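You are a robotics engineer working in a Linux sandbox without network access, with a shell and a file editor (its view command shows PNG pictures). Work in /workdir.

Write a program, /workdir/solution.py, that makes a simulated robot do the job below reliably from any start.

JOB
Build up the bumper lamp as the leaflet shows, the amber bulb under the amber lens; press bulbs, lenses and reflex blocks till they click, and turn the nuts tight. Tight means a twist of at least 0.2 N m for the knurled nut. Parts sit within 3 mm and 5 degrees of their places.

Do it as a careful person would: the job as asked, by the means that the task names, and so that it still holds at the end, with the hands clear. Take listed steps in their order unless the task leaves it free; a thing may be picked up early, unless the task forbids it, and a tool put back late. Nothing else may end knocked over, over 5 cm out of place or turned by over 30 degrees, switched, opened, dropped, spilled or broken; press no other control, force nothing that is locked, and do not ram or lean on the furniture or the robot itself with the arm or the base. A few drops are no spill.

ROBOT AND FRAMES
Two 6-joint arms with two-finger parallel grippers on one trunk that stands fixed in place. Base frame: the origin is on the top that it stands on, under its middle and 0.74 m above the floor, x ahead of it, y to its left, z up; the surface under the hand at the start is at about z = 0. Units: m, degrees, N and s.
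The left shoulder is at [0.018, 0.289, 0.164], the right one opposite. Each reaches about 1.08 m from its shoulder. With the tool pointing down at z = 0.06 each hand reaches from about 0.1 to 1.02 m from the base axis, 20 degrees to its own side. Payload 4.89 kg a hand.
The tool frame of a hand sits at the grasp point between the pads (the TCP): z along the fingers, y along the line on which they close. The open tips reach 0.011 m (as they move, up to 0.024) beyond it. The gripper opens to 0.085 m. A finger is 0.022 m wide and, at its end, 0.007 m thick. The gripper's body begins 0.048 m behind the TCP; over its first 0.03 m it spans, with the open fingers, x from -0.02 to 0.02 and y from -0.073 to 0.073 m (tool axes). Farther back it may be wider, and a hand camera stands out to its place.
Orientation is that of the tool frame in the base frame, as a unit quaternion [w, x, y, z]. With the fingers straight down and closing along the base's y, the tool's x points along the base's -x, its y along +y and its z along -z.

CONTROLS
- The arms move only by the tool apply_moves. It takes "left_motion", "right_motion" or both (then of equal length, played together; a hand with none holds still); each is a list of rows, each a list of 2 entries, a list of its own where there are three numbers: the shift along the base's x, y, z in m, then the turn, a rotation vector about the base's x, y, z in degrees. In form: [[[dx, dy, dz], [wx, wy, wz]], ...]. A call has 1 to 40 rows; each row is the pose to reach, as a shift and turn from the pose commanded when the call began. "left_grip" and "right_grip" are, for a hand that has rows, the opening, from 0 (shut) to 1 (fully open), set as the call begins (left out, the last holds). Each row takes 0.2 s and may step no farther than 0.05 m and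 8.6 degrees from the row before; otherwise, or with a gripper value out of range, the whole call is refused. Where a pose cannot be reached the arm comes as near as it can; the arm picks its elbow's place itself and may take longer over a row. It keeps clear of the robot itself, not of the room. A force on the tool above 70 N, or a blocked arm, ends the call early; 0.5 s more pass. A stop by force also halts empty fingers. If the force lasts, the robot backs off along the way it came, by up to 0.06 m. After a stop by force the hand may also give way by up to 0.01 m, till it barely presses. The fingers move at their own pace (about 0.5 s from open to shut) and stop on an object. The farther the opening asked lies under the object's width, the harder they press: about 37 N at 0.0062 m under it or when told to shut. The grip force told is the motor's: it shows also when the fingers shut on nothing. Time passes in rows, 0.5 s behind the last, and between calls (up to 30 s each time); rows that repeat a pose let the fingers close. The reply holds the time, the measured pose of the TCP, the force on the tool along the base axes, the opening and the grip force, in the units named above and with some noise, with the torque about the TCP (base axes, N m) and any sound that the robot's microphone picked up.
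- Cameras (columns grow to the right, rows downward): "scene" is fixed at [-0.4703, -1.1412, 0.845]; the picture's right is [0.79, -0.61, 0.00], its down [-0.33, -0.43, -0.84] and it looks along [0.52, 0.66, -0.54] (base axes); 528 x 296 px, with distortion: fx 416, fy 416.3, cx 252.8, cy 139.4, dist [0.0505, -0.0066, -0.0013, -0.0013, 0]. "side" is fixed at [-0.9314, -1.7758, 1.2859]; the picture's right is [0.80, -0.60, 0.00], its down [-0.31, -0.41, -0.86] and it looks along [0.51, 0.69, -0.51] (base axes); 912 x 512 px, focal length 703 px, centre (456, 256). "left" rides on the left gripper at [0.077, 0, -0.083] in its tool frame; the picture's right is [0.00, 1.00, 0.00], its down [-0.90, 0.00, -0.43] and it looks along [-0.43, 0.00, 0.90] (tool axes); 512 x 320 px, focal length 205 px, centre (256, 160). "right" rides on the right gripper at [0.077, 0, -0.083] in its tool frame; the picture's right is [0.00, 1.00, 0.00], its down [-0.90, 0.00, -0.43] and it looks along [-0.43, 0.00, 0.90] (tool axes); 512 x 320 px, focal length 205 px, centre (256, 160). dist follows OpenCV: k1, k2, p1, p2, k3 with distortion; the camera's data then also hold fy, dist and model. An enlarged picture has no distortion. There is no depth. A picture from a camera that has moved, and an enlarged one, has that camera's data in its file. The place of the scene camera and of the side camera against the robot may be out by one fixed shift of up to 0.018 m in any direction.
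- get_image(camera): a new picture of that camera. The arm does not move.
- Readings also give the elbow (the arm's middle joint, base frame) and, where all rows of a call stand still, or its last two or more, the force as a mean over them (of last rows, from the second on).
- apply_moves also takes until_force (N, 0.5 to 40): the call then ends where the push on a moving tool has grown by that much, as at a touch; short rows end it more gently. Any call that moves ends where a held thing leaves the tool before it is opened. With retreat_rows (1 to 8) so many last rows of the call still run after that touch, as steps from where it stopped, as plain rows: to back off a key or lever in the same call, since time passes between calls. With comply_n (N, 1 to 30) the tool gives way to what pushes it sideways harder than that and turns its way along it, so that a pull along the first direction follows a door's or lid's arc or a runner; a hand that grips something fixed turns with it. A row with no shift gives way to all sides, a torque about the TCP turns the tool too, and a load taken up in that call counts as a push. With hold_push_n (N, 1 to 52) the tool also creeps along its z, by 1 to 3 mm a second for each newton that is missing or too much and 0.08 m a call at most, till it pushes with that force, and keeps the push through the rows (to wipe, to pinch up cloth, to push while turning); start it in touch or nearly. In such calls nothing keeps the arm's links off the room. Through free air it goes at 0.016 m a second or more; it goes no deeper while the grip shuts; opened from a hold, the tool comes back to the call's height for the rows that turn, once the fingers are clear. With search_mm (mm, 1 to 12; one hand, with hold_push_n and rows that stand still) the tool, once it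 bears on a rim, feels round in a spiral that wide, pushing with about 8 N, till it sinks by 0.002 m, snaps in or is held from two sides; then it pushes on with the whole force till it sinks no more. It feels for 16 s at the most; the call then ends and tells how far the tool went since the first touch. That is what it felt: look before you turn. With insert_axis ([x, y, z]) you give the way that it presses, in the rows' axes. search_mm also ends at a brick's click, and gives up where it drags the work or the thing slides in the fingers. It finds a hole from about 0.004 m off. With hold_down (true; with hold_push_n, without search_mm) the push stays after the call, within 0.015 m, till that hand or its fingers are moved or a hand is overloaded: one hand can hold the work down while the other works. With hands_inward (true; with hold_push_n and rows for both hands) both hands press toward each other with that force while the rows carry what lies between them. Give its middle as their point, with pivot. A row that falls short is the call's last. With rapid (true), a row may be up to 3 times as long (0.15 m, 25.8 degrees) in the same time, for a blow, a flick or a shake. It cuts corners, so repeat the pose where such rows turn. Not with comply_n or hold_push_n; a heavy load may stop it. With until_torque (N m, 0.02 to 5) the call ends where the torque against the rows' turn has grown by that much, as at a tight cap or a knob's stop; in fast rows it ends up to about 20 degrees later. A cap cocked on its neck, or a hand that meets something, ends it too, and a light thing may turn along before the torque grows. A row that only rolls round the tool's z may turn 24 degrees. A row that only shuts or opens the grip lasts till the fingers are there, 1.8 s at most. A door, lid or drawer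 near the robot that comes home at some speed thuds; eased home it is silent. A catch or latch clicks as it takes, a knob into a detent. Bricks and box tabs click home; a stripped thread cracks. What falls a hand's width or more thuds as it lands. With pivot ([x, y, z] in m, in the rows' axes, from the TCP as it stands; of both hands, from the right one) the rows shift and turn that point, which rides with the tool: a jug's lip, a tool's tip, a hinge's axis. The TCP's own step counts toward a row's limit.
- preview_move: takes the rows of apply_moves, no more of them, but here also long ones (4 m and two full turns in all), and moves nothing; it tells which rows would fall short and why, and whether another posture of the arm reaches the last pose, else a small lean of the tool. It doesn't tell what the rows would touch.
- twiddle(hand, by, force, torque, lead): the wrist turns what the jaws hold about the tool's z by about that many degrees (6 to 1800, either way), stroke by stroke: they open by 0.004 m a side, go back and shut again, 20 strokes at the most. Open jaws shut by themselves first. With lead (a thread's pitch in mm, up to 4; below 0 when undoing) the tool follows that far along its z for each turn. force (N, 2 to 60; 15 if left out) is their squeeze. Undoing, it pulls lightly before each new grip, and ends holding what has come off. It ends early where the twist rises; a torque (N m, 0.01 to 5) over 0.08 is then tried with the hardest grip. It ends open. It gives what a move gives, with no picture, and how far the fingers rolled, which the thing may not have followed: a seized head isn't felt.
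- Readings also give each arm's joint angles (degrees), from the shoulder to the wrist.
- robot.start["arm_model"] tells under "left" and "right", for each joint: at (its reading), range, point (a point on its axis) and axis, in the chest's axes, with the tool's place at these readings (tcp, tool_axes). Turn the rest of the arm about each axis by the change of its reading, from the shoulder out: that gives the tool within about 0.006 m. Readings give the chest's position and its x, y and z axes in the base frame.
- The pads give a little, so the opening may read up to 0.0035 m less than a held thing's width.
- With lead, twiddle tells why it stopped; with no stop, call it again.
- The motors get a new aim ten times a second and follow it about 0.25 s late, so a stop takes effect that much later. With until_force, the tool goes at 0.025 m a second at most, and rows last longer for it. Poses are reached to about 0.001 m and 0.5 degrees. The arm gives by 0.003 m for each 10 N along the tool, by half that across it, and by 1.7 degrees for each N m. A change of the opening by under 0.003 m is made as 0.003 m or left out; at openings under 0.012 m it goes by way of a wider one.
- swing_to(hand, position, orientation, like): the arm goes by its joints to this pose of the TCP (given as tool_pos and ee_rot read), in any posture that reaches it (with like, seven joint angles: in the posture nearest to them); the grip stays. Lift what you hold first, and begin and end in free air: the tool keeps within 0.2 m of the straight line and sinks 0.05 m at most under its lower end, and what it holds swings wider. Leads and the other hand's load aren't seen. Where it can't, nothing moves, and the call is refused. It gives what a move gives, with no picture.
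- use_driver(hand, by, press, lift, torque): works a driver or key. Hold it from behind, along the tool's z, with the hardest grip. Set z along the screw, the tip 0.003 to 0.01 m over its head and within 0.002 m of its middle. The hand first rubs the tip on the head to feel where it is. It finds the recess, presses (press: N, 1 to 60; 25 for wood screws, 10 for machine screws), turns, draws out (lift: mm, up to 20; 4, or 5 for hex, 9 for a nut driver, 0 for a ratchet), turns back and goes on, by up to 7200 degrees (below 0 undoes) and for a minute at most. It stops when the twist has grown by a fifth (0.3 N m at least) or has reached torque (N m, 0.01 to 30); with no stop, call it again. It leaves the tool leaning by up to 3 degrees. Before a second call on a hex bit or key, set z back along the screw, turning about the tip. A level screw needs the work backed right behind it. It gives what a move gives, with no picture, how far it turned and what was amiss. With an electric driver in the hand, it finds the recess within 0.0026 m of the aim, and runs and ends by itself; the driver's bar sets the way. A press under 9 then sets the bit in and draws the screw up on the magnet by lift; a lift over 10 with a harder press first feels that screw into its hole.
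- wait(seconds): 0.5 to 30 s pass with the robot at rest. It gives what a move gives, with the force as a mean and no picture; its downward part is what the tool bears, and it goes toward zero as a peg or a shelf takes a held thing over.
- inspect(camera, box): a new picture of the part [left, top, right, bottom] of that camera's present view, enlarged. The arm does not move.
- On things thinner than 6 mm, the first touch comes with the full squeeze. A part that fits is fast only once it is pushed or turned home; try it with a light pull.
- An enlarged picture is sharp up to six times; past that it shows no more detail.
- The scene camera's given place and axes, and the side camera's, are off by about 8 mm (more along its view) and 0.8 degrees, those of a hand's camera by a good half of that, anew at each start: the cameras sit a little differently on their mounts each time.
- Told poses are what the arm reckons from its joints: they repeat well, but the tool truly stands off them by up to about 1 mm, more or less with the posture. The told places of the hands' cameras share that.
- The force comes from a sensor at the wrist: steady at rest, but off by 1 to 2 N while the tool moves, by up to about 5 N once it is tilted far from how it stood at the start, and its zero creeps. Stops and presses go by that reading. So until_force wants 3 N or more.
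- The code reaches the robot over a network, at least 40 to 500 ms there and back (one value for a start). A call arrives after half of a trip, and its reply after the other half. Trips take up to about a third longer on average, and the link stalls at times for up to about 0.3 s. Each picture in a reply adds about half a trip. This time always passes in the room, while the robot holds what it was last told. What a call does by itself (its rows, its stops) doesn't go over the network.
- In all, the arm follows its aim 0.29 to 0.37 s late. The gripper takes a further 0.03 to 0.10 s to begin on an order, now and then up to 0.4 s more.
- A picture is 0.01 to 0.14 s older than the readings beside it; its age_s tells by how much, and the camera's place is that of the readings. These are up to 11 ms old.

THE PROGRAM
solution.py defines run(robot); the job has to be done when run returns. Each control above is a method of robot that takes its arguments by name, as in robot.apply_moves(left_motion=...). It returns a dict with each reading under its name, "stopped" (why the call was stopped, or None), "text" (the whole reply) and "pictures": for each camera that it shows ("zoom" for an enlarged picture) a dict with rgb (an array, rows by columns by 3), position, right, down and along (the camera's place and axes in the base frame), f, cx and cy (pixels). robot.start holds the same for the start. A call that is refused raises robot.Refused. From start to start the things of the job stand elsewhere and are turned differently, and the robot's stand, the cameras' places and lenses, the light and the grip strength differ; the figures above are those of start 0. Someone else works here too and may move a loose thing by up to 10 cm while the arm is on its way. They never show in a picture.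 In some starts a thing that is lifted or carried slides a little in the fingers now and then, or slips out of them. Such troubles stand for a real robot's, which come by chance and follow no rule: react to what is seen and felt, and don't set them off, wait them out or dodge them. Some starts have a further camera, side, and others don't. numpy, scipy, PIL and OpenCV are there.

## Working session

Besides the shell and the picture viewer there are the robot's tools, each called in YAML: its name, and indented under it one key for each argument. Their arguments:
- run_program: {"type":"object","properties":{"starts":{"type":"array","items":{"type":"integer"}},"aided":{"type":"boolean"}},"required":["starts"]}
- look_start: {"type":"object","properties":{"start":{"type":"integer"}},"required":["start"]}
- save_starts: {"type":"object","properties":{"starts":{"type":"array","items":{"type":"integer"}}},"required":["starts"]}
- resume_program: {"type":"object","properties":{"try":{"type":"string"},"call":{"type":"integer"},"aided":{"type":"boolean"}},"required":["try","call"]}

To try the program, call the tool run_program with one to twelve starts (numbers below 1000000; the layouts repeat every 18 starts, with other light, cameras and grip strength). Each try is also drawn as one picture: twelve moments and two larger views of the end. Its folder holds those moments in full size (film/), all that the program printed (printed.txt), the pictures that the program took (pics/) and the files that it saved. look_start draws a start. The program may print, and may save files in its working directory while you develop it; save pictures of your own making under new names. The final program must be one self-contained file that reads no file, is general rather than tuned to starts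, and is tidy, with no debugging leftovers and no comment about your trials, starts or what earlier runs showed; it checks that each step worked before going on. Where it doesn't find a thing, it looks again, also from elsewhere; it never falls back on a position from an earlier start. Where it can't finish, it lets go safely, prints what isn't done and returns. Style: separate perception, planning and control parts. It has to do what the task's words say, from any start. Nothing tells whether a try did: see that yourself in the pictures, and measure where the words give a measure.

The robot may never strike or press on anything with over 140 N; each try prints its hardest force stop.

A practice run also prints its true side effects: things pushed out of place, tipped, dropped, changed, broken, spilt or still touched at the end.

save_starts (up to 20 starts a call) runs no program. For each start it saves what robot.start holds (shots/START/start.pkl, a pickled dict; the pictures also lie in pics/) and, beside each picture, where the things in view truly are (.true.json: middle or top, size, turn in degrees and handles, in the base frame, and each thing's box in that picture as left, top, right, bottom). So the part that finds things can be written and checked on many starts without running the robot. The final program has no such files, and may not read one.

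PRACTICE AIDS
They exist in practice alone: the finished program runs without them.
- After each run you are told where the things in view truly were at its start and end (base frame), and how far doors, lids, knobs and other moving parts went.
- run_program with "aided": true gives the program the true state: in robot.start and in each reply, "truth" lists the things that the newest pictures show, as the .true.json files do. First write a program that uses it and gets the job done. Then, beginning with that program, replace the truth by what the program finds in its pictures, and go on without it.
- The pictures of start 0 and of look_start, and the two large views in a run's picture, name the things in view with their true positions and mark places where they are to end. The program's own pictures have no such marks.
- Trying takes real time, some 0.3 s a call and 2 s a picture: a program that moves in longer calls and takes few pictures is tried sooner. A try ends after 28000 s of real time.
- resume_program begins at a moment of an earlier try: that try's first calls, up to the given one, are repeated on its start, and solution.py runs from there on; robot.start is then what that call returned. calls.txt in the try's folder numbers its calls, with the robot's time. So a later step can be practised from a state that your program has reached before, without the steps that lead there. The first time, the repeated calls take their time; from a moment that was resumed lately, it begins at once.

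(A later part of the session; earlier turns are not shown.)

```bash
cd /workdir; cat src/30_find.py
```

```text
# ======================================================================================
# Perception: finding things
# ======================================================================================

MAP_CELL = 0.004
MAP_POINTS = np.stack(np.meshgrid(np.arange(-0.12, 0.8, MAP_CELL), np.arange(-1.1, 1.1, MAP_CELL), 0.0,
                                  indexing="ij"), axis=-1)[:, :, 0]
ON_BENCH = [0.004, 0.004, 0.001, 0.3, 0.3, 5]
RIM_WIDTH = 0.0014  # a fit may take one edge of a reflector's rim for the other


def best_fit(fits):
    return max(fits, key=lambda fit: fit.merit)


class Survey:
    """Wide pictures of the bench, from which large things are found and small ones are spotted."""

    def __init__(self, pictures, bench):
        self.pictures, self.on_bench = pictures, box_distance(MAP_POINTS, bench) < 0
        self.open = [picture.open_pixels() for picture in pictures]
        self.bench = [picture.open_pixels(bench) for picture in pictures]
        self.colours = [picture.colours(mask) for picture, mask in zip(pictures, self.bench)]

    def share_map(self, marked, usable, points):
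        """For each cell of the map: the share of the pictures that have its point marked."""
        votes, weights = np.zeros((2,) + MAP_POINTS.shape[:2], np.float32)
        for picture, marks, free in zip(self.pictures, marked, usable):
            pixels = picture.project(points)
            weight = (picture.eye[2] / np.linalg.norm(points - picture.eye, axis=-1)) ** 4
            votes += weight * look_up((marks & free).astype(np.float32), pixels)
            weights += weight * look_up(free.astype(np.float32), pixels)
        return votes / (weights + 0.01)

    def colour_map(self, colour, height, masks, known, margin):
        usable = [mask & ~picture.covered(known, margin) for picture, mask in zip(self.pictures, masks)]
        return self.share_map([colours[colour] for colours in self.colours], usable, MAP_POINTS + height * Z)

    def likely_poses(self, kind, known, count=3):
        """Where the kind's footprint best matches its colour on the map."""
        rest = kind.rests[0]
        votes = self.colour_map(kind.colour, (rest[2, 3] + kind.half[2]) / 2, self.open, known, 0.002) * self.on_bench
        reach = int(np.hypot(*kind.half[:2]) / MAP_CELL) + 6
        matches = []
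        for yaw in kind.yaws:
            inside = np.zeros((2 * reach + 1,) * 2, np.uint8)
            for at, half in Thing(kind, turn(Z, yaw)).boxes():
                outline = carry(at, corners(half))[:, 1::-1] / MAP_CELL + reach
                cv2.fillConvexPoly(inside, cv2.convexHull(outline.round().astype(np.int32)), 1)
            around = cv2.dilate(inside, np.ones((9, 9), np.uint8)) - inside
            match = cv2.filter2D(votes, -1, inside / inside.sum() - 0.7 * around / around.sum(),
                                 borderType=cv2.BORDER_CONSTANT)
            cell = np.unravel_index(np.argmax(match), match.shape)
            matches.append((match[cell], shift(MAP_POINTS[cell]) @ turn(Z, yaw) @ rest))
        return [at for match, at in sorted(matches, key=lambda m: -m[0])[:count] if match > 0.15]

    def find(self, kind, known, freedom=ON_BENCH):
        """The best fit of a large thing, or None."""
        masks = [mask & ~picture.covered(known) for picture, mask in zip(self.pictures, self.open)]
        if kind is LEAFLET:
            poses = [shift(0.55, y, 0) @ turn(Z, yaw) for y in (-0.27, 0, 0.27) for yaw in range(-120, -59, 4)]
            starts = self._scan(kind, poses, level_grid(0.19, 0.012), masks, 3)
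        else:
            starts = [self._scan(kind, [at], level_grid(0.02 + kind.half[2] / 3, 0.004), masks, 1)[0]
                      for at in self.likely_poses(kind, known)]
        fits = [fit_edges(kind.shape, at, self.showing(at), freedom, 8 * MM, known, looseness=3 * MM) for at in starts]
        return best_fit(fits) if fits else None

    def showing(self, at):
        """The pictures that are nearest to a pose."""
        return sorted(self.pictures, key=lambda p: angle_between(at[:3, 3] - p.eye, p.pose[:3, 2] - Z))[:4]

    def _scan(self, kind, poses, shifts, masks, keep):
        chosen = self.showing(poses[len(poses) // 2])
        return scan_edges(kind.shape, poses, shifts, chosen, [masks[self.pictures.index(p)] for p in chosen], keep)

    def spots(self, known):
        """Places on the open bench where something small and not yet known lies, the clearest first."""
        return peaks_of(self.colour_map("odd", 0.012, self.bench, known, 0.004), MAP_POINTS + 0.012 * Z)

    def new_spots(self, kind, known, earlier, then):
        """Like spots, but also on and between the known things. It needs earlier pictures from the same
        places, and the things as they lay then."""
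        def moved(things, others):
            return [thing for thing in things if all(np.linalg.norm(thing.at - o.at) > 0.004 for o in others)]

        alike = [thing for thing in known if thing.kind.colour == kind.colour]
        marked, usable = [], []
        for picture, before, colours, mask in zip(self.pictures, earlier, self.colours, self.open):
            unexplained = ~picture.covered(moved(known, then), 0.003)
            unexplained &= colours["odd"] | ~picture.covered(moved(then, known), 0.012)
            coloured = colours[kind.colour] & ~picture.covered(alike, 0.002) & (kind is not REFLECTOR)
            marked.append(picture.changes(before) & (unexplained | coloured))
            usable.append(mask & before.open_pixels())
        points = on_top(MAP_POINTS, known) + 0.012 * Z
        return peaks_of(self.share_map(marked, usable, points) * self.on_bench, points)


def peaks_of(votes, points):
    votes = cv2.GaussianBlur(ndimage.grey_opening(votes, 3), (0, 0), 2)
    peaks = (votes == ndimage.maximum_filter(votes, 9)) & (votes > 0.12)
    return list(points[peaks][np.argsort(-votes[peaks])])


def on_top(points, things):
    """The points let down on to the bench, or on to the low things that lie there."""
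    heights = np.zeros(points.shape[:-1])
    for box in (box for thing in things if thing.kind is not LEAFLET for box in thing.boxes()):
        over = box_distance(points * [1, 1, 0] + box[0][2, 3] * Z, box) < 0
        heights = np.maximum(heights, over * (box[0][2, 3] + np.abs(box[0][2, :3]) @ box[1]))
    return points * [1, 1, 0] + heights[..., None] * Z


def camera_fix(pictures, housing):
    """How a camera truly sits on its mount, and the housing's pose, from pictures of the housing."""
    def expected(picture, guess):
        return picture.pose @ inverse(picture.told @ from_step(guess[:6])) @ nudge(housing, guess[6:])

    def misses(guess):
        seen = [np.linalg.solve(np.linalg.cholesky(fit.spread + posture), step_between(expected(p, guess), fit.pose))
                for p, fit in zip(pictures, fits) if fit.score > 0.35]
        return np.concatenate(seen + [guess / prior])

    posture = np.diag(np.square([0.25 * MM] * 3 + [0.06] * 3))
    prior = np.array([0.006] * 3 + [1] * 3 + [0.02, 0.02, 0.002, 0.2, 0.2, 3])
    poses = [housing @ turn(Z, yaw) for yaw in (-1.5, 0, 1.5)]
    starts = [scan_edges(HOUSING.shape, poses, level_grid(0.02, 0.0015), [p], [p.open_pixels()], count=200)[0]
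              for p in pictures]
    guess = np.zeros(12)
    for reach in (3 * MM, 1 * MM):
        fits = [fit_edges(HOUSING.shape, at, [p], [0.005] * 3 + [1] * 3, reach) for at, p in zip(starts, pictures)]
        guess = least_squares(misses, guess, x_scale=prior, loss="soft_l1").x
        starts = [expected(picture, guess) for picture in pictures]
    agreeing = [fit.score > 0.35 and gap_between(fit.pose, at)[0] < 1.5 * MM for fit, at in zip(fits, starts)]
    return from_step(guess[:6]), nudge(housing, guess[6:]), sum(agreeing)


def strip_colours(pictures, housing):
    """The colours of the three strips that mark the bays, in the bays' order."""
    shades = []
    for x in BAYS:
        points = carry(housing, (rectangle(15, 2, STRIP_PLACE[1], (x, STRIP_PLACE[0]))) * MM)
        seen = [look_up(p.smooth, p.project(points))[p.shows(points, [Thing(HOUSING, shift(-MM * Z) @ housing)])]
                for p in pictures]
        shades.append(np.median(np.concatenate(seen), axis=0))
    red, green, blue = np.transpose(shades)
    white = np.argmax(blue / red)
    amber = np.argmax(np.where(np.arange(3) == white, 0, green / red))
    return ["white" if k == white else "amber" if k == amber else "red" for k in range(3)]


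def colour_share(thing, picture, mask, others=()):
    """How much of the thing's inner part the picture shows in a mask's colour."""
    points = carry(thing.pose, np.random.default_rng(0).uniform(-0.65, 0.65, (150, 3)) * thing.kind.half)
    points = points[picture.shows(points, others)]
    return float(np.mean(look_up(mask.astype(np.float32), picture.project(points)))) if len(points) else 0.0


def upper_side(at):
    """Which way is up across a round part's axis, in the part's frame."""
    across = at[2, :3] * [1, 1, 0]
    return unit(across) if np.linalg.norm(across) > 0.2 else X


def laid_flat(kind, at):
    """A pose with its lean taken out, as if the part lay alone on the bench at the origin."""
    up = at[2, :3]
    if kind in BULBS or (kind is NUT and abs(up[2]) < 0.7):
        side, height = upper_side(at), kind.half[0]
    else:
        side = np.eye(3)[np.argmax(np.abs(up))] * np.sign(up)
        height = np.abs(side) @ kind.half
    level = Rotation.align_vectors([Z], [at[:3, :3] @ side])[0].as_matrix()
    return pose(level @ at[:3, :3], height * Z)


def lies_flat(thing):
    rest = laid_flat(thing.kind, thing.pose)
    return gap_between(thing.pose, rest)[1] < (8 if thing.kind in BULBS else 5) and abs(thing.at[2] - rest[2, 3]) < 0.003


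def clearances(thing, others):
    """How far a thing is above the bench, and how far from the nearest other thing."""
    skin = thing.skin()
    return skin[:, 2].min(), min([box_distance(skin, box).min() for o in others for box in o.boxes()], default=1)


def rolled_right(at, pictures, others):
    """A bulb's pose, rolled about its axis till its wedge base fits best."""
    freedom = [0.0003, 0.0003, 0.0003, 0.5, 0.5, 8]
    return best_fit([fit_edges(WEDGE, at @ turn(Z, roll), pictures, freedom, 1.5 * MM, others, at[:3, :3])
                     for roll in range(0, 180, 15)]).pose


def flat_fit(kind, start, pictures, others):
    """Fits a part that lies flat on the bench. A bulb may have tipped a little, which takes two pictures to tell."""
    def fitted(at, reach=3 * MM):
        rest = laid_flat(kind, at)
        place = pictures[-1].on_level(pictures[-1].project(at[:3, 3]), rest[2, 3]) * [1, 1, 0]
        frame = np.c_[unit(np.cross(rest[:3, 2], Z)), rest[:3, 2], Z] if kind in BULBS else np.eye(3)
        turns = [5 if len(pictures) > 1 else 0.3, 8, 8] if kind in BULBS else [0.3, 0.3, 8]
        return fit_edges(kind.shape, shift(place) @ rest, pictures, [0.004, 0.004, 0.0005] + turns, reach, others, frame)

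    fit = fitted(start)
    if kind is REFLECTOR and abs(fit.pose[2, 2]) > 0.7:
        down, up = sorted([fit, fitted(fit.pose @ turn(X, 180))], key=lambda fit: fit.pose[2, 2])
        up = best_fit([up] + [fitted(up.pose @ shift(step), 0.8 * MM) for step in ring(RIM_WIDTH, 0, 4)])
        return down if down.score > up.score + 0.12 else up  # the few edges of its back also fit its front
    return fitted(rolled_right(fit.pose, pictures, others)) if kind in BULBS else fit


def settled_fit(kind, start, pictures, others):
    """Fits a part at rest. It is taken to lie flat, unless it has something to lean on and clearly does so."""
    def free_fit(at):
        return fit_edges(kind.shape, at, pictures, [0.0015, 0.0015, 0.0015, 8, 8, 5], 3 * MM, others)

    if kind is BEZEL:
        freedom = [0.002, 0.002, 0.001, 0.5, 1, 3]
        return best_fit([fit_edges(shape, start, pictures, freedom, 3 * MM, others, start[:3, :3])
                         for shape in (kind.shape, MIRRORING_BEZEL)])
    flat = flat_fit(kind, start, pictures, others)
    was_flat = lies_flat(Thing(kind, start))
    if was_flat and (flat.merit > 0.9 or clearances(Thing(kind, flat.pose), others)[1] > 0.003):
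        return flat
    free = free_fit(flat.pose if was_flat else start)
    if kind in BULBS:
        free = free_fit(rolled_right(free.pose, pictures, others))
    if clearances(Thing(kind, free.pose), others)[0] < -0.002 or lies_flat(Thing(kind, free.pose)):
        return best_fit([flat, flat_fit(kind, free.pose, pictures, others)])
    return free if free.merit > flat.merit + (0.08 if was_flat else -0.03) else flat


@dataclass
class Find:
    """A part that was seen, how well it bears out its model, and how much of its outline was in view."""
    thing: Thing
    likeness: float
    seen: float

    def bears_out(self, other):
        """Whether this and a find from another side are both fair, and put the same part in the same place."""
        apart = np.linalg.norm(self.thing.corners()[:, None] - other.thing.corners(), axis=2).min(axis=1)
        return (self.thing.kind is other.thing.kind and min(self.likeness, other.likeness) > 0.42
                and np.median(apart) < 0.003)


def judged(kind, fit, pictures, masks, known):
    thing = Thing(kind, fit.pose)
    share = np.mean([colour_share(thing, picture, mask, known) for picture, mask in zip(pictures, masks)])
    return Find(thing, fit.merit * min(1, share / 0.4), fit.seen)


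def recognise(picture, spot, kinds, known, bench):
    """The part that an enlarged picture most likely shows on the bench near a spot, or None."""
    free = picture.open_pixels() & ~picture.covered(known)
    colours = picture.colours(free & picture.open_pixels(bench))
    scale, finds = picture.scale(spot), []
    near = np.linalg.norm(picture.pixels() - picture.project(spot), axis=-1) < 0.045 * scale
    for kind in kinds:
        mask = colours[kind.colour] & free
        least = np.prod(np.sort(kind.half)[:2]) * scale ** 2
        if np.sum(mask & near) < least:
            continue
        dense = cv2.GaussianBlur(cv2.resize(mask.astype(np.float32), None, fx=0.25, fy=0.25), (0, 0),
                                 0.25 * np.mean(kind.half) * scale) * near[::4, ::4]
        pixel = 4 * np.array(np.unravel_index(np.argmax(dense), dense.shape)[::-1]) + 1.5
        poses = [shift(picture.on_level(pixel, rest[2, 3]) * [1, 1, 0]) @ turn(Z, yaw) @ rest
                 for rest in kind.rests for yaw in kind.yaws]
        keep_best = 2 if kind in BULBS else 4
        starts = scan_edges(kind.shape, poses, level_grid(0.014, 0.002), [picture], [free], keep_best, 70)
        fit = best_fit([settled_fit(kind, at, [picture], known) for at in starts])
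        finds.append(judged(kind, fit, [picture], [mask], known))
    return max(finds, key=lambda find: find.likeness, default=None)


def attitudes(kind, step=15):
    """Rotations that cover the ways in which a part can be turned, but for those that look alike."""
    rolls = [0] if kind is NUT else range(0, 180, 45 if kind in BULBS else step)
    for tilt in range(0, 181 if kind in BULBS or kind is REFLECTOR else 91, step):
        for heading in np.linspace(0, 360, max(1, round(360 / step * np.sin(np.radians(tilt)))), endpoint=False):
            yield from (turn(Z, heading) @ turn(Y, tilt) @ turn(Z, roll) for roll in rolls)


def recognise_fallen(pictures, spot, kind, known, bench):
    """Finds a part that may lie in any way near a spot, in pictures from several sides. None if none fits."""
    masks = [picture.open_pixels() for picture in pictures]
    shape, alike = kind.shape, [thing for thing in known if thing.kind is kind]
    poses = [shift(spot) @ attitude for attitude in attitudes(kind)]
    starts = scan_edges(shape, poses, ball_grid(0.024, 0.004), pictures, masks, 40, 40)
    fits = [fit_edges(shape, at, pictures, [0.005] * 3 + [12] * 3, 5 * MM, known) for at in starts]
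    fits = sorted(fits, key=lambda fit: -fit.merit)[:6]
    flips = [np.eye(4), turn(Y, 180)]
    if kind in BULBS:
        flips = [shift(0.007 * Z) @ flip @ shift(-0.007 * Z) @ turn(Z, roll) for flip in flips for roll in (0, 60, 120)]
    fits = [fit_edges(shape, fit.pose @ flip, pictures, [0.003] * 3 + [10] * 3, 2.5 * MM, known)
            for fit in fits for flip in flips]
    colour = "pale" if kind.colour == "white" else kind.colour
    shades = [picture.colours(picture.open_pixels(bench) & ~picture.covered(known))[colour] | (kind is REFLECTOR)
              for picture in pictures]
    finds = []
    for fit in fits:
        thing = Thing(kind, fit.pose)
        above, beside = clearances(thing, known)
        if above > -0.002 and min(above, beside) < 0.003 and all(np.linalg.norm(thing.at - o.at) > 0.01 for o in alike):
            fit = flat_fit(kind, fit.pose, pictures, known) if lies_flat(thing) else fit
            finds.append(judged(kind, fit, pictures, shades, known))
    return max(finds, key=lambda find: find.likeness, default=None)


def fallen_bezel(pictures, last, known):
    """Fits the bezel round the pose in which it was last had. It may lie askew on the things there."""
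    heights = on_top(MAP_POINTS, known)[..., 2].astype(np.float32)
    frame = rectangle(0.166, 0.026, -BEZEL.half[2])
    underside = np.linspace(frame, np.roll(frame, 1, axis=0), 16, endpoint=False).reshape(-1, 3)
    heading, grid = np.degrees(np.arctan2(last[1, 0], last[0, 0])), level_grid(0.11, 0.007)
    poses = [shift(*last[:2, 3], 0) @ turn(Z, heading + yaw) @ turn(Y, pitch) @ turn(X, roll)
             for yaw in range(-42, 43, 3) for pitch in range(-24, 25, 3) for roll in (0, -20, 20, -45, 45)]
    shifts = []
    for at in poses:
        points = carry(at, underside)[:, None] + grid
        below = look_up(heights, (points - MAP_POINTS[0, 0])[..., 1::-1] / MAP_CELL)
        shifts.append(grid + (below - points[..., 2]).max(axis=0)[:, None] * Z)
    masks = [picture.open_pixels() for picture in pictures]
    starts = scan_edges(BEZEL.shape, poses, np.array(shifts), pictures, masks, 30, 50)
    return best_fit([fit_edges(BEZEL.shape, at, pictures, [0.006] * 3 + [12, 3, 3], 8 * MM, known, at[:3, :3], MM)
                     for at in starts])


def held_fit(kind, expected, picture):
    """Fits a part between the pads. It may have slid or turned there, but the farther, the clearer the proof asked."""
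    shape, axes, mask, roll = kind.shape.in_any_light(), picture.tool[:3, :3], picture.open_pixels(level=None), 0.0
    if kind in BULBS and abs(axes[:, 1] @ expected[:3, 2]) < 0.5:
        across = unit(np.cross(axes[:, 1], expected[:3, 2]))
        axes, roll = np.c_[across, axes[:, 1], np.cross(across, axes[:, 1])], 4.0
    level = kind is BEZEL  # it is always carried level, and so slides only downwards

    def rated_fits(reach, angles, give, turning, doubt):
        grid = level_grid(reach, 0.0015)[:, [0, 2, 1]]
        shifts = (grid[grid[:, 0] == 0] if level else grid) @ axes.T
        poses = [nudge(expected, np.r_[0, 0, 0, angle * axes[:, 1]]) for angle in angles]
        starts = scan_edges(shape, poses, shifts[shifts @ picture.tool[:3, 2] > -0.006], [picture], [mask], keep=2)
        freedom = [0.0007 if level else 0.003, 0.0007, 0.003, give, turning, give + roll]
        fits = [fit_edges(shape, at, [picture], freedom, 2 * MM, frame=axes) for at in [expected] + starts]
        return [(fit.score - np.dot(gap_between(expected, fit.pose), [10, 0.004]) - doubt, fit) for fit in fits]

    rated = (rated_fits(0.009, [0], 0.3, 0.1, 0) + rated_fits(0.027, [0], 0.3, 0.1, 0)
             + rated_fits(0.018, range(-28, 29, 4), 1, 5, 0.1))
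    return max(rated, key=lambda pair: pair[0])[1]


def face_points(thing, end, stride=0.0002):
    """A grid on the middle of a part's top (end 1) or bottom (end -1); its rows run the longer way."""
    half = thing.kind.half
    x, y = np.meshgrid(*(np.arange(-0.65 * h, 0.65 * h, stride) for h in half[:2]))
    grid = np.stack([x, y, np.full_like(x, end * half[2])], axis=-1)
    return carry(thing.pose, grid if half[0] > half[1] else grid.transpose(1, 0, 2))


def ripple(picture, thing, end):
    """How strongly a face shows the ribs of a lens's top or the prisms of a reflex block's top."""
    stride = 0.0002
    shade = np.log(look_up(picture.smooth, picture.project(face_points(thing, end, stride))).mean(axis=2) + 5)
    profile = shade.mean(axis=0)
    profile = (profile - ndimage.gaussian_filter1d(profile, 12)) * np.hanning(len(profile))

    def strengths(*rates):
        turns = np.outer(rates, np.arange(len(profile))) * stride / thing.kind.pattern
        return np.abs(np.exp(2j * np.pi * turns) @ profile) * 4 / len(profile)

    return float(strengths(0.97, 1, 1.03).max() - 1.3 * strengths(0.7, 1.3, 1.5).mean())
```

```bash
cd /workdir; cat src/40_kin.py src/45_space.py src/50_world.py
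```

```text
# ======================================================================================
# Planning: the arms and what is in their way
# ======================================================================================

FULL_OPENING = 0.085
PAD_HALF_WIDTH = 0.011
PAD_LENGTH = 0.0375


def fingertip(opening):
    """How far the fingertips stand beyond the TCP; the fingers swing on links as they close."""
    return np.sqrt(0.0575 ** 2 - (opening / 2 - 0.0055) ** 2) - 0.033


def hand_balls(opening):
    """Balls (x, y, z, radius) in the tool frame that make up the gripper and its camera."""
    tip, half = fingertip(opening), opening / 2
    balls = []
    for side in (-1, 1):
        for x, back in itertools.product((-0.0075, 0, 0.0075), np.linspace(0.0035, 0.036, 6)):
            balls.append([x, side * (half + 0.0037), tip - back, 0.0037])
        knuckle = np.array([half + 0.008, tip - 0.044])
        corner = np.array([half + 0.026, tip - 0.050])
        driver = np.array([0.063, -0.068 - 0.24 * opening])
        for a, b, x in ((knuckle, np.array([0.013, -0.077]), 0.012), (corner, driver, 0.007)):
            for t, s in itertools.product(np.linspace(0, 1, 4), (-1, 1)):
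                y, z = a + t * (b - a)
                balls.append([s * x, side * y, z, 0.0085])
    balls += [[0, y, z, 0.021] for y in (-0.02, 0, 0.02) for z in (-0.069, -0.09)]
    balls += [[0, 0, z, 0.04] for z in (-0.12, -0.145)]
    balls += [[0.084, 0, -0.1, 0.021], [0.06, 0, -0.113, 0.012]]
    balls += [[-0.044, y, z, 0.017] for y in (-0.008, 0.008) for z in (-0.096, -0.112)]
    return np.array(balls)


class Chain:
    """Kinematics of one arm. The right arm is the mirror image of the left one."""

    SHOULDER_SIDE, ELBOW_SIDE, WRIST_SIDE = 0.138, 0.007, 0.134
    UPPER, FORE, WRIST, TOOL = 0.425, 0.392, 0.1, 0.242

    def __init__(self, model, chest):
        self.base = np.add(model["point"][0], chest)
        self.mirror = np.array([1.0, np.sign(self.base[1]), 1.0])
        self.low, self.high = np.delete(np.array(model["range"]), 2, axis=0).T

    def _frames(self, joints):
        q = np.radians(np.atleast_2d(joints)).T[:, :, None]
        ahead = np.cos(q[0]) * X - np.sin(q[0]) * Y
        side = np.sin(q[0]) * X + np.cos(q[0]) * Y
        elbow = self.UPPER * (ahead * np.sin(q[1]) + Z * np.cos(q[1]))
        wrist = elbow + self.FORE * (ahead * np.sin(q[1] + q[2]) + Z * np.cos(q[1] + q[2]))
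        pitch = q[1] + q[2] - q[3]
        link = ahead * np.cos(pitch) - Z * np.sin(pitch)
        z = -(Z * np.cos(pitch) + ahead * np.sin(pitch)) * np.sin(q[4]) - side * np.cos(q[4])
        x = -link * np.cos(q[5]) + np.cross(z, link) * np.sin(q[5])
        centre = wrist - self.WRIST_SIDE * side + self.WRIST * link
        return side, elbow, wrist, link, centre, x, z

    def tool(self, joints):
        """Tool poses for rows of six joint angles."""
        *_, centre, x, z = self._frames(joints)
        out = np.tile(np.eye(4), (len(x), 1, 1))
        out[:, :3, 0], out[:, :3, 2] = x * self.mirror, z * self.mirror
        out[:, :3, 1] = np.cross(out[:, :3, 2], out[:, :3, 0])
        out[:, :3, 3] = (centre + self.TOOL * z) * self.mirror + self.base
        return out

    def joints(self, tools, spare=4.0):
        """Joint angles (elbow up, wrist not flipped) for tool poses; NaN where there are none."""
        tools = np.reshape(tools, (-1, 4, 4))
        x, z = tools[:, :3, 0] * self.mirror, tools[:, :3, 2] * self.mirror
        centre = (tools[:, :3, 3] - self.base) * self.mirror - self.TOOL * z

        def dot(a, b):
            return np.sum(a * b, axis=1)

        with np.errstate(invalid="ignore"):
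            out = np.sqrt(centre[:, 0] ** 2 + centre[:, 1] ** 2 - self.WRIST_SIDE ** 2)
            q1 = -np.arctan2(centre[:, 1], centre[:, 0]) - np.arctan2(self.WRIST_SIDE, out)
            ahead = np.cos(q1)[:, None] * X - np.sin(q1)[:, None] * Y
            side = np.sin(q1)[:, None] * X + np.cos(q1)[:, None] * Y
            q5 = np.arccos(-dot(z, side))
            pitch = np.arctan2(-dot(z, ahead), -z[:, 2])
            link = ahead * np.cos(pitch)[:, None] - Z * np.sin(pitch)[:, None]
            q6 = np.arctan2(dot(x, np.cross(z, link)), -dot(x, link))
            u, v = out - self.WRIST * np.cos(pitch), centre[:, 2] + self.WRIST * np.sin(pitch)
            q3 = np.arccos((u * u + v * v - self.UPPER ** 2 - self.FORE ** 2) / (2 * self.UPPER * self.FORE))
            q2 = np.arctan2(u, v) - np.arctan2(self.FORE * np.sin(q3), self.UPPER + self.FORE * np.cos(q3))
            q = np.degrees(np.c_[q1, q2, q3, q2 + q3 - pitch, q5, q6])
            fine = np.all((q > self.low + spare) & (q < self.high - spare), axis=1)
            fine &= (q[:, 2] > 18) & (q[:, 4] > 20) & (q[:, 4] < 160) & (out > 0.05)
        q[~fine] = np.nan
        return q

    def rods(self, joints):
        """The arm's links as rods with round ends: (starts, ends, radii), from the foot out."""
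        side, elbow, wrist, link, centre, _, z = self._frames(joints)
        hub, bend = np.zeros_like(side), wrist - self.WRIST_SIDE * side
        rods = [(hub - 0.15 * Z, hub - 0.14 * Z, 0.078),
                (hub - 0.12 * Z, hub + 0.025 * Z, 0.064),
                (hub, hub - 0.16 * side, 0.064),
                (hub - self.SHOULDER_SIDE * side, elbow - self.SHOULDER_SIDE * side, 0.056),
                (elbow - 0.02 * side, elbow - 0.16 * side, 0.062),
                (elbow - self.ELBOW_SIDE * side, wrist - self.ELBOW_SIDE * side, 0.044),
                (wrist + 0.015 * side, bend, 0.044),
                (bend - 0.02 * link, centre, 0.044),
                (centre - 0.02 * z, centre + 0.08 * z, 0.044)]
        starts, ends, radii = zip(*rods)
        return (np.stack(starts, 1) * self.mirror + self.base,
                np.stack(ends, 1) * self.mirror + self.base, np.array(radii))


def rod_distance(points, starts, ends, radii):
    """Distances (..., point, rod) from points (..., point, 3) to rods (..., rod, 3)."""
    along = (ends - starts)[..., None, :, :]
    offset = points[..., :, None, :] - starts[..., None, :, :]
    t = np.clip(np.sum(offset * along, -1) / np.sum(along * along, -1), 0, 1)
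    return np.linalg.norm(offset - t[..., None] * along, axis=-1) - radii


def box_distance(points, box):
    """Signed distances from points to a box given as (pose, half sizes)."""
    beyond = np.abs((points - box[0][:3, 3]) @ box[0][:3, :3]) - box[1]
    return np.linalg.norm(np.maximum(beyond, 0), axis=-1) + np.minimum(beyond.max(axis=-1), 0)


MAST_RODS = (np.array([[0, 0, 0.0], [0, 0, 0.1], [-0.075, 0, 0.085]]),
             np.array([[0, 0, 0.03], [-0.2, 0, 1.0], [0.055, 0, 0.085]]), np.array([0.055, 0.026, 0.036]))
FREE_GAP = 0.012


def hand_rods(tool):
    """A generous outline of a gripper, for the other arm to avoid."""
    starts = carry(tool, [[0, 0, -0.14], [0, -0.05, -0.05], [0, -0.035, 0], [-0.04, 0, -0.1]])
    ends = carry(tool, [[0, 0, -0.07], [0, 0.05, -0.05], [0, 0.035, 0], [0.085, 0, -0.1]])
    return starts, ends, np.array([0.042, 0.035, 0.028, 0.028])


class Space:
    """Where one arm may go while the other stands still."""

    def __init__(self, chain, other_chain, other_joints, boxes, barred):
        self.chain, self.boxes, self.barred = chain, list(boxes), barred
        starts, ends, radii = other_chain.rods(other_joints)
        hand = hand_rods(other_chain.tool(other_joints)[0])
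        self.rods = (np.r_[starts[0], hand[0], MAST_RODS[0]], np.r_[ends[0], hand[1], MAST_RODS[1]],
                     np.r_[radii + 0.02, hand[2] + 0.03, MAST_RODS[2] + 0.008])

    def gaps(self, joints, balls):
        """For rows of joint angles: the least room to things, and the least room to the robot."""
        joints = np.atleast_2d(joints)
        tools = self.chain.tool(joints)
        hand = np.einsum("nij,bj->nbi", tools[:, :3, :3], balls[:, :3]) + tools[:, None, :3, 3]
        starts, ends, radii = self.chain.rods(joints)
        counts = (0, 0, 3, 8, 3, 8, 4, 3, 3)
        link = np.repeat(np.arange(len(counts)), counts)
        t = np.concatenate([np.linspace(0, 1, n) for n in counts])[:, None]
        points = np.concatenate([hand, starts[:, link] * (1 - t) + ends[:, link] * t], axis=1)
        size = np.r_[balls[:, 3], radii[link]]
        padded = size + np.r_[np.zeros(len(balls)), np.full(len(link), 0.012)]

        lowest = points[..., 2] - padded
        things = lowest.min(axis=1)
        for box in self.boxes:
            reach = np.abs(box[0][:3, :3]) @ box[1]
            near = lowest < box[0][2, 3] + reach[2] + 0.04
            for axis in (0, 1):
                near &= np.abs(points[..., axis] - box[0][axis, 3]) < reach[axis] + padded + 0.04
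            rows, cols = np.nonzero(near)
            np.minimum.at(things, rows, box_distance(points[rows, cols], box) - padded[cols])

        robot = (rod_distance(points, *self.rods).min(axis=2) - size).min(axis=1)
        far_end = np.r_[np.ones(len(balls), bool), link >= 7]
        own = rod_distance(points[:, far_end], starts[:, :4], ends[:, :4], radii[:4]).min(axis=2)
        fore = rod_distance(hand, starts[:, 5:6], ends[:, 5:6], radii[5:6])[..., 0] - balls[:, 3]
        own = np.minimum((own - size[far_end]).min(axis=1), fore.min(axis=1))
        return things, np.minimum(robot, own - 0.026)

    def room(self, tools, balls):
        """Like gaps, for tool poses; far below zero where the arm cannot reach them."""
        joints = self.chain.joints(tools)
        fine = ~np.isnan(joints[:, 0])
        for posture in self.barred:
            fine &= ~np.all(np.abs(joints - posture) < [2, 2, 2, 2, 2, 50], axis=1)
        things, robot = np.full((2, len(joints)), -1.0)
        if fine.any():
            things[fine], robot[fine] = self.gaps(joints[fine], balls)
        return things, robot

    def route(self, start, goal, balls, trail):
        """Joint angles to pass on a free way from start to goal, or None. The arm came to the start by the trail."""
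        things, robot = self.gaps([start, goal], balls)
        need = np.minimum(FREE_GAP, things - 0.002), np.minimum(0.01, robot - 0.003)
        ends = self.chain.tool([start, goal])[:, :3, 3]

        def free(a, b):
            way = joint_line(a, b)
            for some in (way[3::6], way):
                away = np.linalg.norm(self.chain.tool(some)[:, None, :3, 3] - ends, axis=2)
                for gap, least, full in zip(self.gaps(some, balls), need, (FREE_GAP, 0.01)):
                    if np.any(gap < np.minimum(full, (least + 0.1 * away).min(axis=1))):
                        return False
            return True

        def above(joints, height):
            return self.chain.joints(raised(self.chain.tool(joints)[0], height))[0]

        if free(start, goal):
            return [start, goal]
        for up, down in sorted(itertools.product((0, 0.04, 0.09, 0.16), repeat=2), key=sum)[1:]:
            way = [start, above(start, up), above(goal, down), goal]
            if not np.isnan(way).any() and all(free(a, b) for a, b in zip(way, way[1:])):
                return way
        ways_back = [[start]]
        for joints in trail[:-12:-1]:
            if self.gaps(joint_line(ways_back[-1][-1], joints), balls)[0].min() < min(0.003, need[0][0]):
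                break
            ways_back.append(ways_back[-1] + [joints])
        return self._searched_route([ways_back, [[goal]]], free)

    def _searched_route(self, trees, free):
        """Grows a tree of free moves from each end until the two meet."""
        chance, waists = np.random.default_rng(0), [tree[0][0][0] for tree in trees]
        low = np.maximum(self.chain.low + 5, [min(waists) - 25, -35, 50, 30, 45, -170])
        high = np.minimum(self.chain.high - 5, [max(waists) + 25, 45, 145, 150, 135, 170])

        def nearest(tree, joints):
            return min(tree, key=lambda way: np.sum(np.abs(way[-1] - joints) * [3, 3, 3, 1, 1, 0.3]))

        for k in range(900):
            way = nearest(trees[k % 2], sample := chance.uniform(low, high))
            joints = way[-1] + (sample - way[-1]) * chance.uniform(0.3, 1, 6) * chance.uniform(0.2, 1)
            if self.chain.tool(joints)[0, 2, 2] > -0.4 or not free(way[-1], joints):
                continue
            trees[k % 2].append(way + [joints])
            rest = nearest(trees[1 - k % 2], joints)
            if free(joints, rest[-1]):
                way = way + [joints] + rest[::-1]
                return shortened(way if k % 2 == 0 else way[::-1], free)
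        return None


def joint_line(a, b):
    """Joint angles in small steps from a to b."""
    return np.linspace(a, b, int(np.max(np.abs(b - a) / [1.2, 1.2, 1.5, 3, 3, 5])) + 4)


def shortened(way, free):
    out, here = [way[0]], 0
    while here < len(way) - 1:
        here = next(k for k in range(len(way) - 1, here, -1) if k == here + 1 or free(way[here], way[k]))
        out.append(way[here])
    return out


class World:
    """What is known of the work station."""

    def __init__(self):
        self.things = []
        self.housing, self.bay_colours = None, []
        self.unclear = []  # places where something seems to lie that was not recognised
        self.first_pictures, self.first_things = [], []  # how it all looked and lay before the work began
        self.unexplored = [(shift(0.62, 0, 0.135), np.array([0.24, 1.2, 0.135])),
                           (shift(0.3, 0, 0), np.array([0.5, 1.2, 0.06]))]

    def bench(self):
        """The bench top as a box; the housing is bolted to its middle."""
        if self.housing is None:
            return shift(0.3, 0, 0), np.array([0.32, 0.55, 0.1])
        return self.housing.pose @ shift(0, -0.075, 0), np.array([0.79, 0.385, 0.1])

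    def over_housing(self):
        return self.housing.pose, np.array([0.19, 0.05, 0.15])

    def walls(self):
        """The wall behind the bench and the tall stock along it."""
        wall = shift(0.66, 0, 0) @ turn(Z, 90) if self.housing is None else self.housing.pose @ shift(0, -0.46, 0)
        return [(wall @ shift(0, -0.1, 0), np.array([1.2, 0.1, 0.62])), (wall, np.array([1.2, 0.082, 0.21]))]

    def in_stock(self, point):
        return min(box_distance(point, box) for box in self.walls()) < 0.01

    def boxes(self, without=()):
        """Everything to keep clear of."""
        return self.walls() + self.unexplored + [box for thing in self.others(*without) for box in thing.boxes()]

    def others(self, *things):
        return [thing for thing in self.things if thing not in things]

    def loose(self, kind):
        return [thing for thing in self.things if thing.kind is kind and not thing.fitted]

    def small_kinds(self):
        """The kinds of small parts that may still lie about."""
        return [kind for kind in KIT if kind is not BEZEL and (self.loose(kind) or kind in self.missing())]

    def add(self, thing):
        """Notes a part that was found. If it is one too many of its kind, one that lay near there has moved."""
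        if thing.kind not in self.missing():
            old = min(self.loose(thing.kind), key=lambda old: np.linalg.norm(old.at - thing.at))
            if np.linalg.norm(old.at - thing.at) > 0.16:
                return
            self.things.remove(old)
        self.things.append(thing)

    def missing(self):
        return [kind for kind, count in KIT.items() if sum(thing.kind is kind for thing in self.things) < count]


def viewpoint(point, distance, yaw, pitch):
    """The tool pose whose camera sees a point from that far, looking along yaw and pitch from straight down."""
    tool = tool_at([0, 0, 0], yaw, 17.5 - pitch)
    camera = tool @ CAMERA_MOUNT @ turn(X, 8)
    return shift(point - distance * camera[:3, 2] - camera[:3, 3]) @ tool
```

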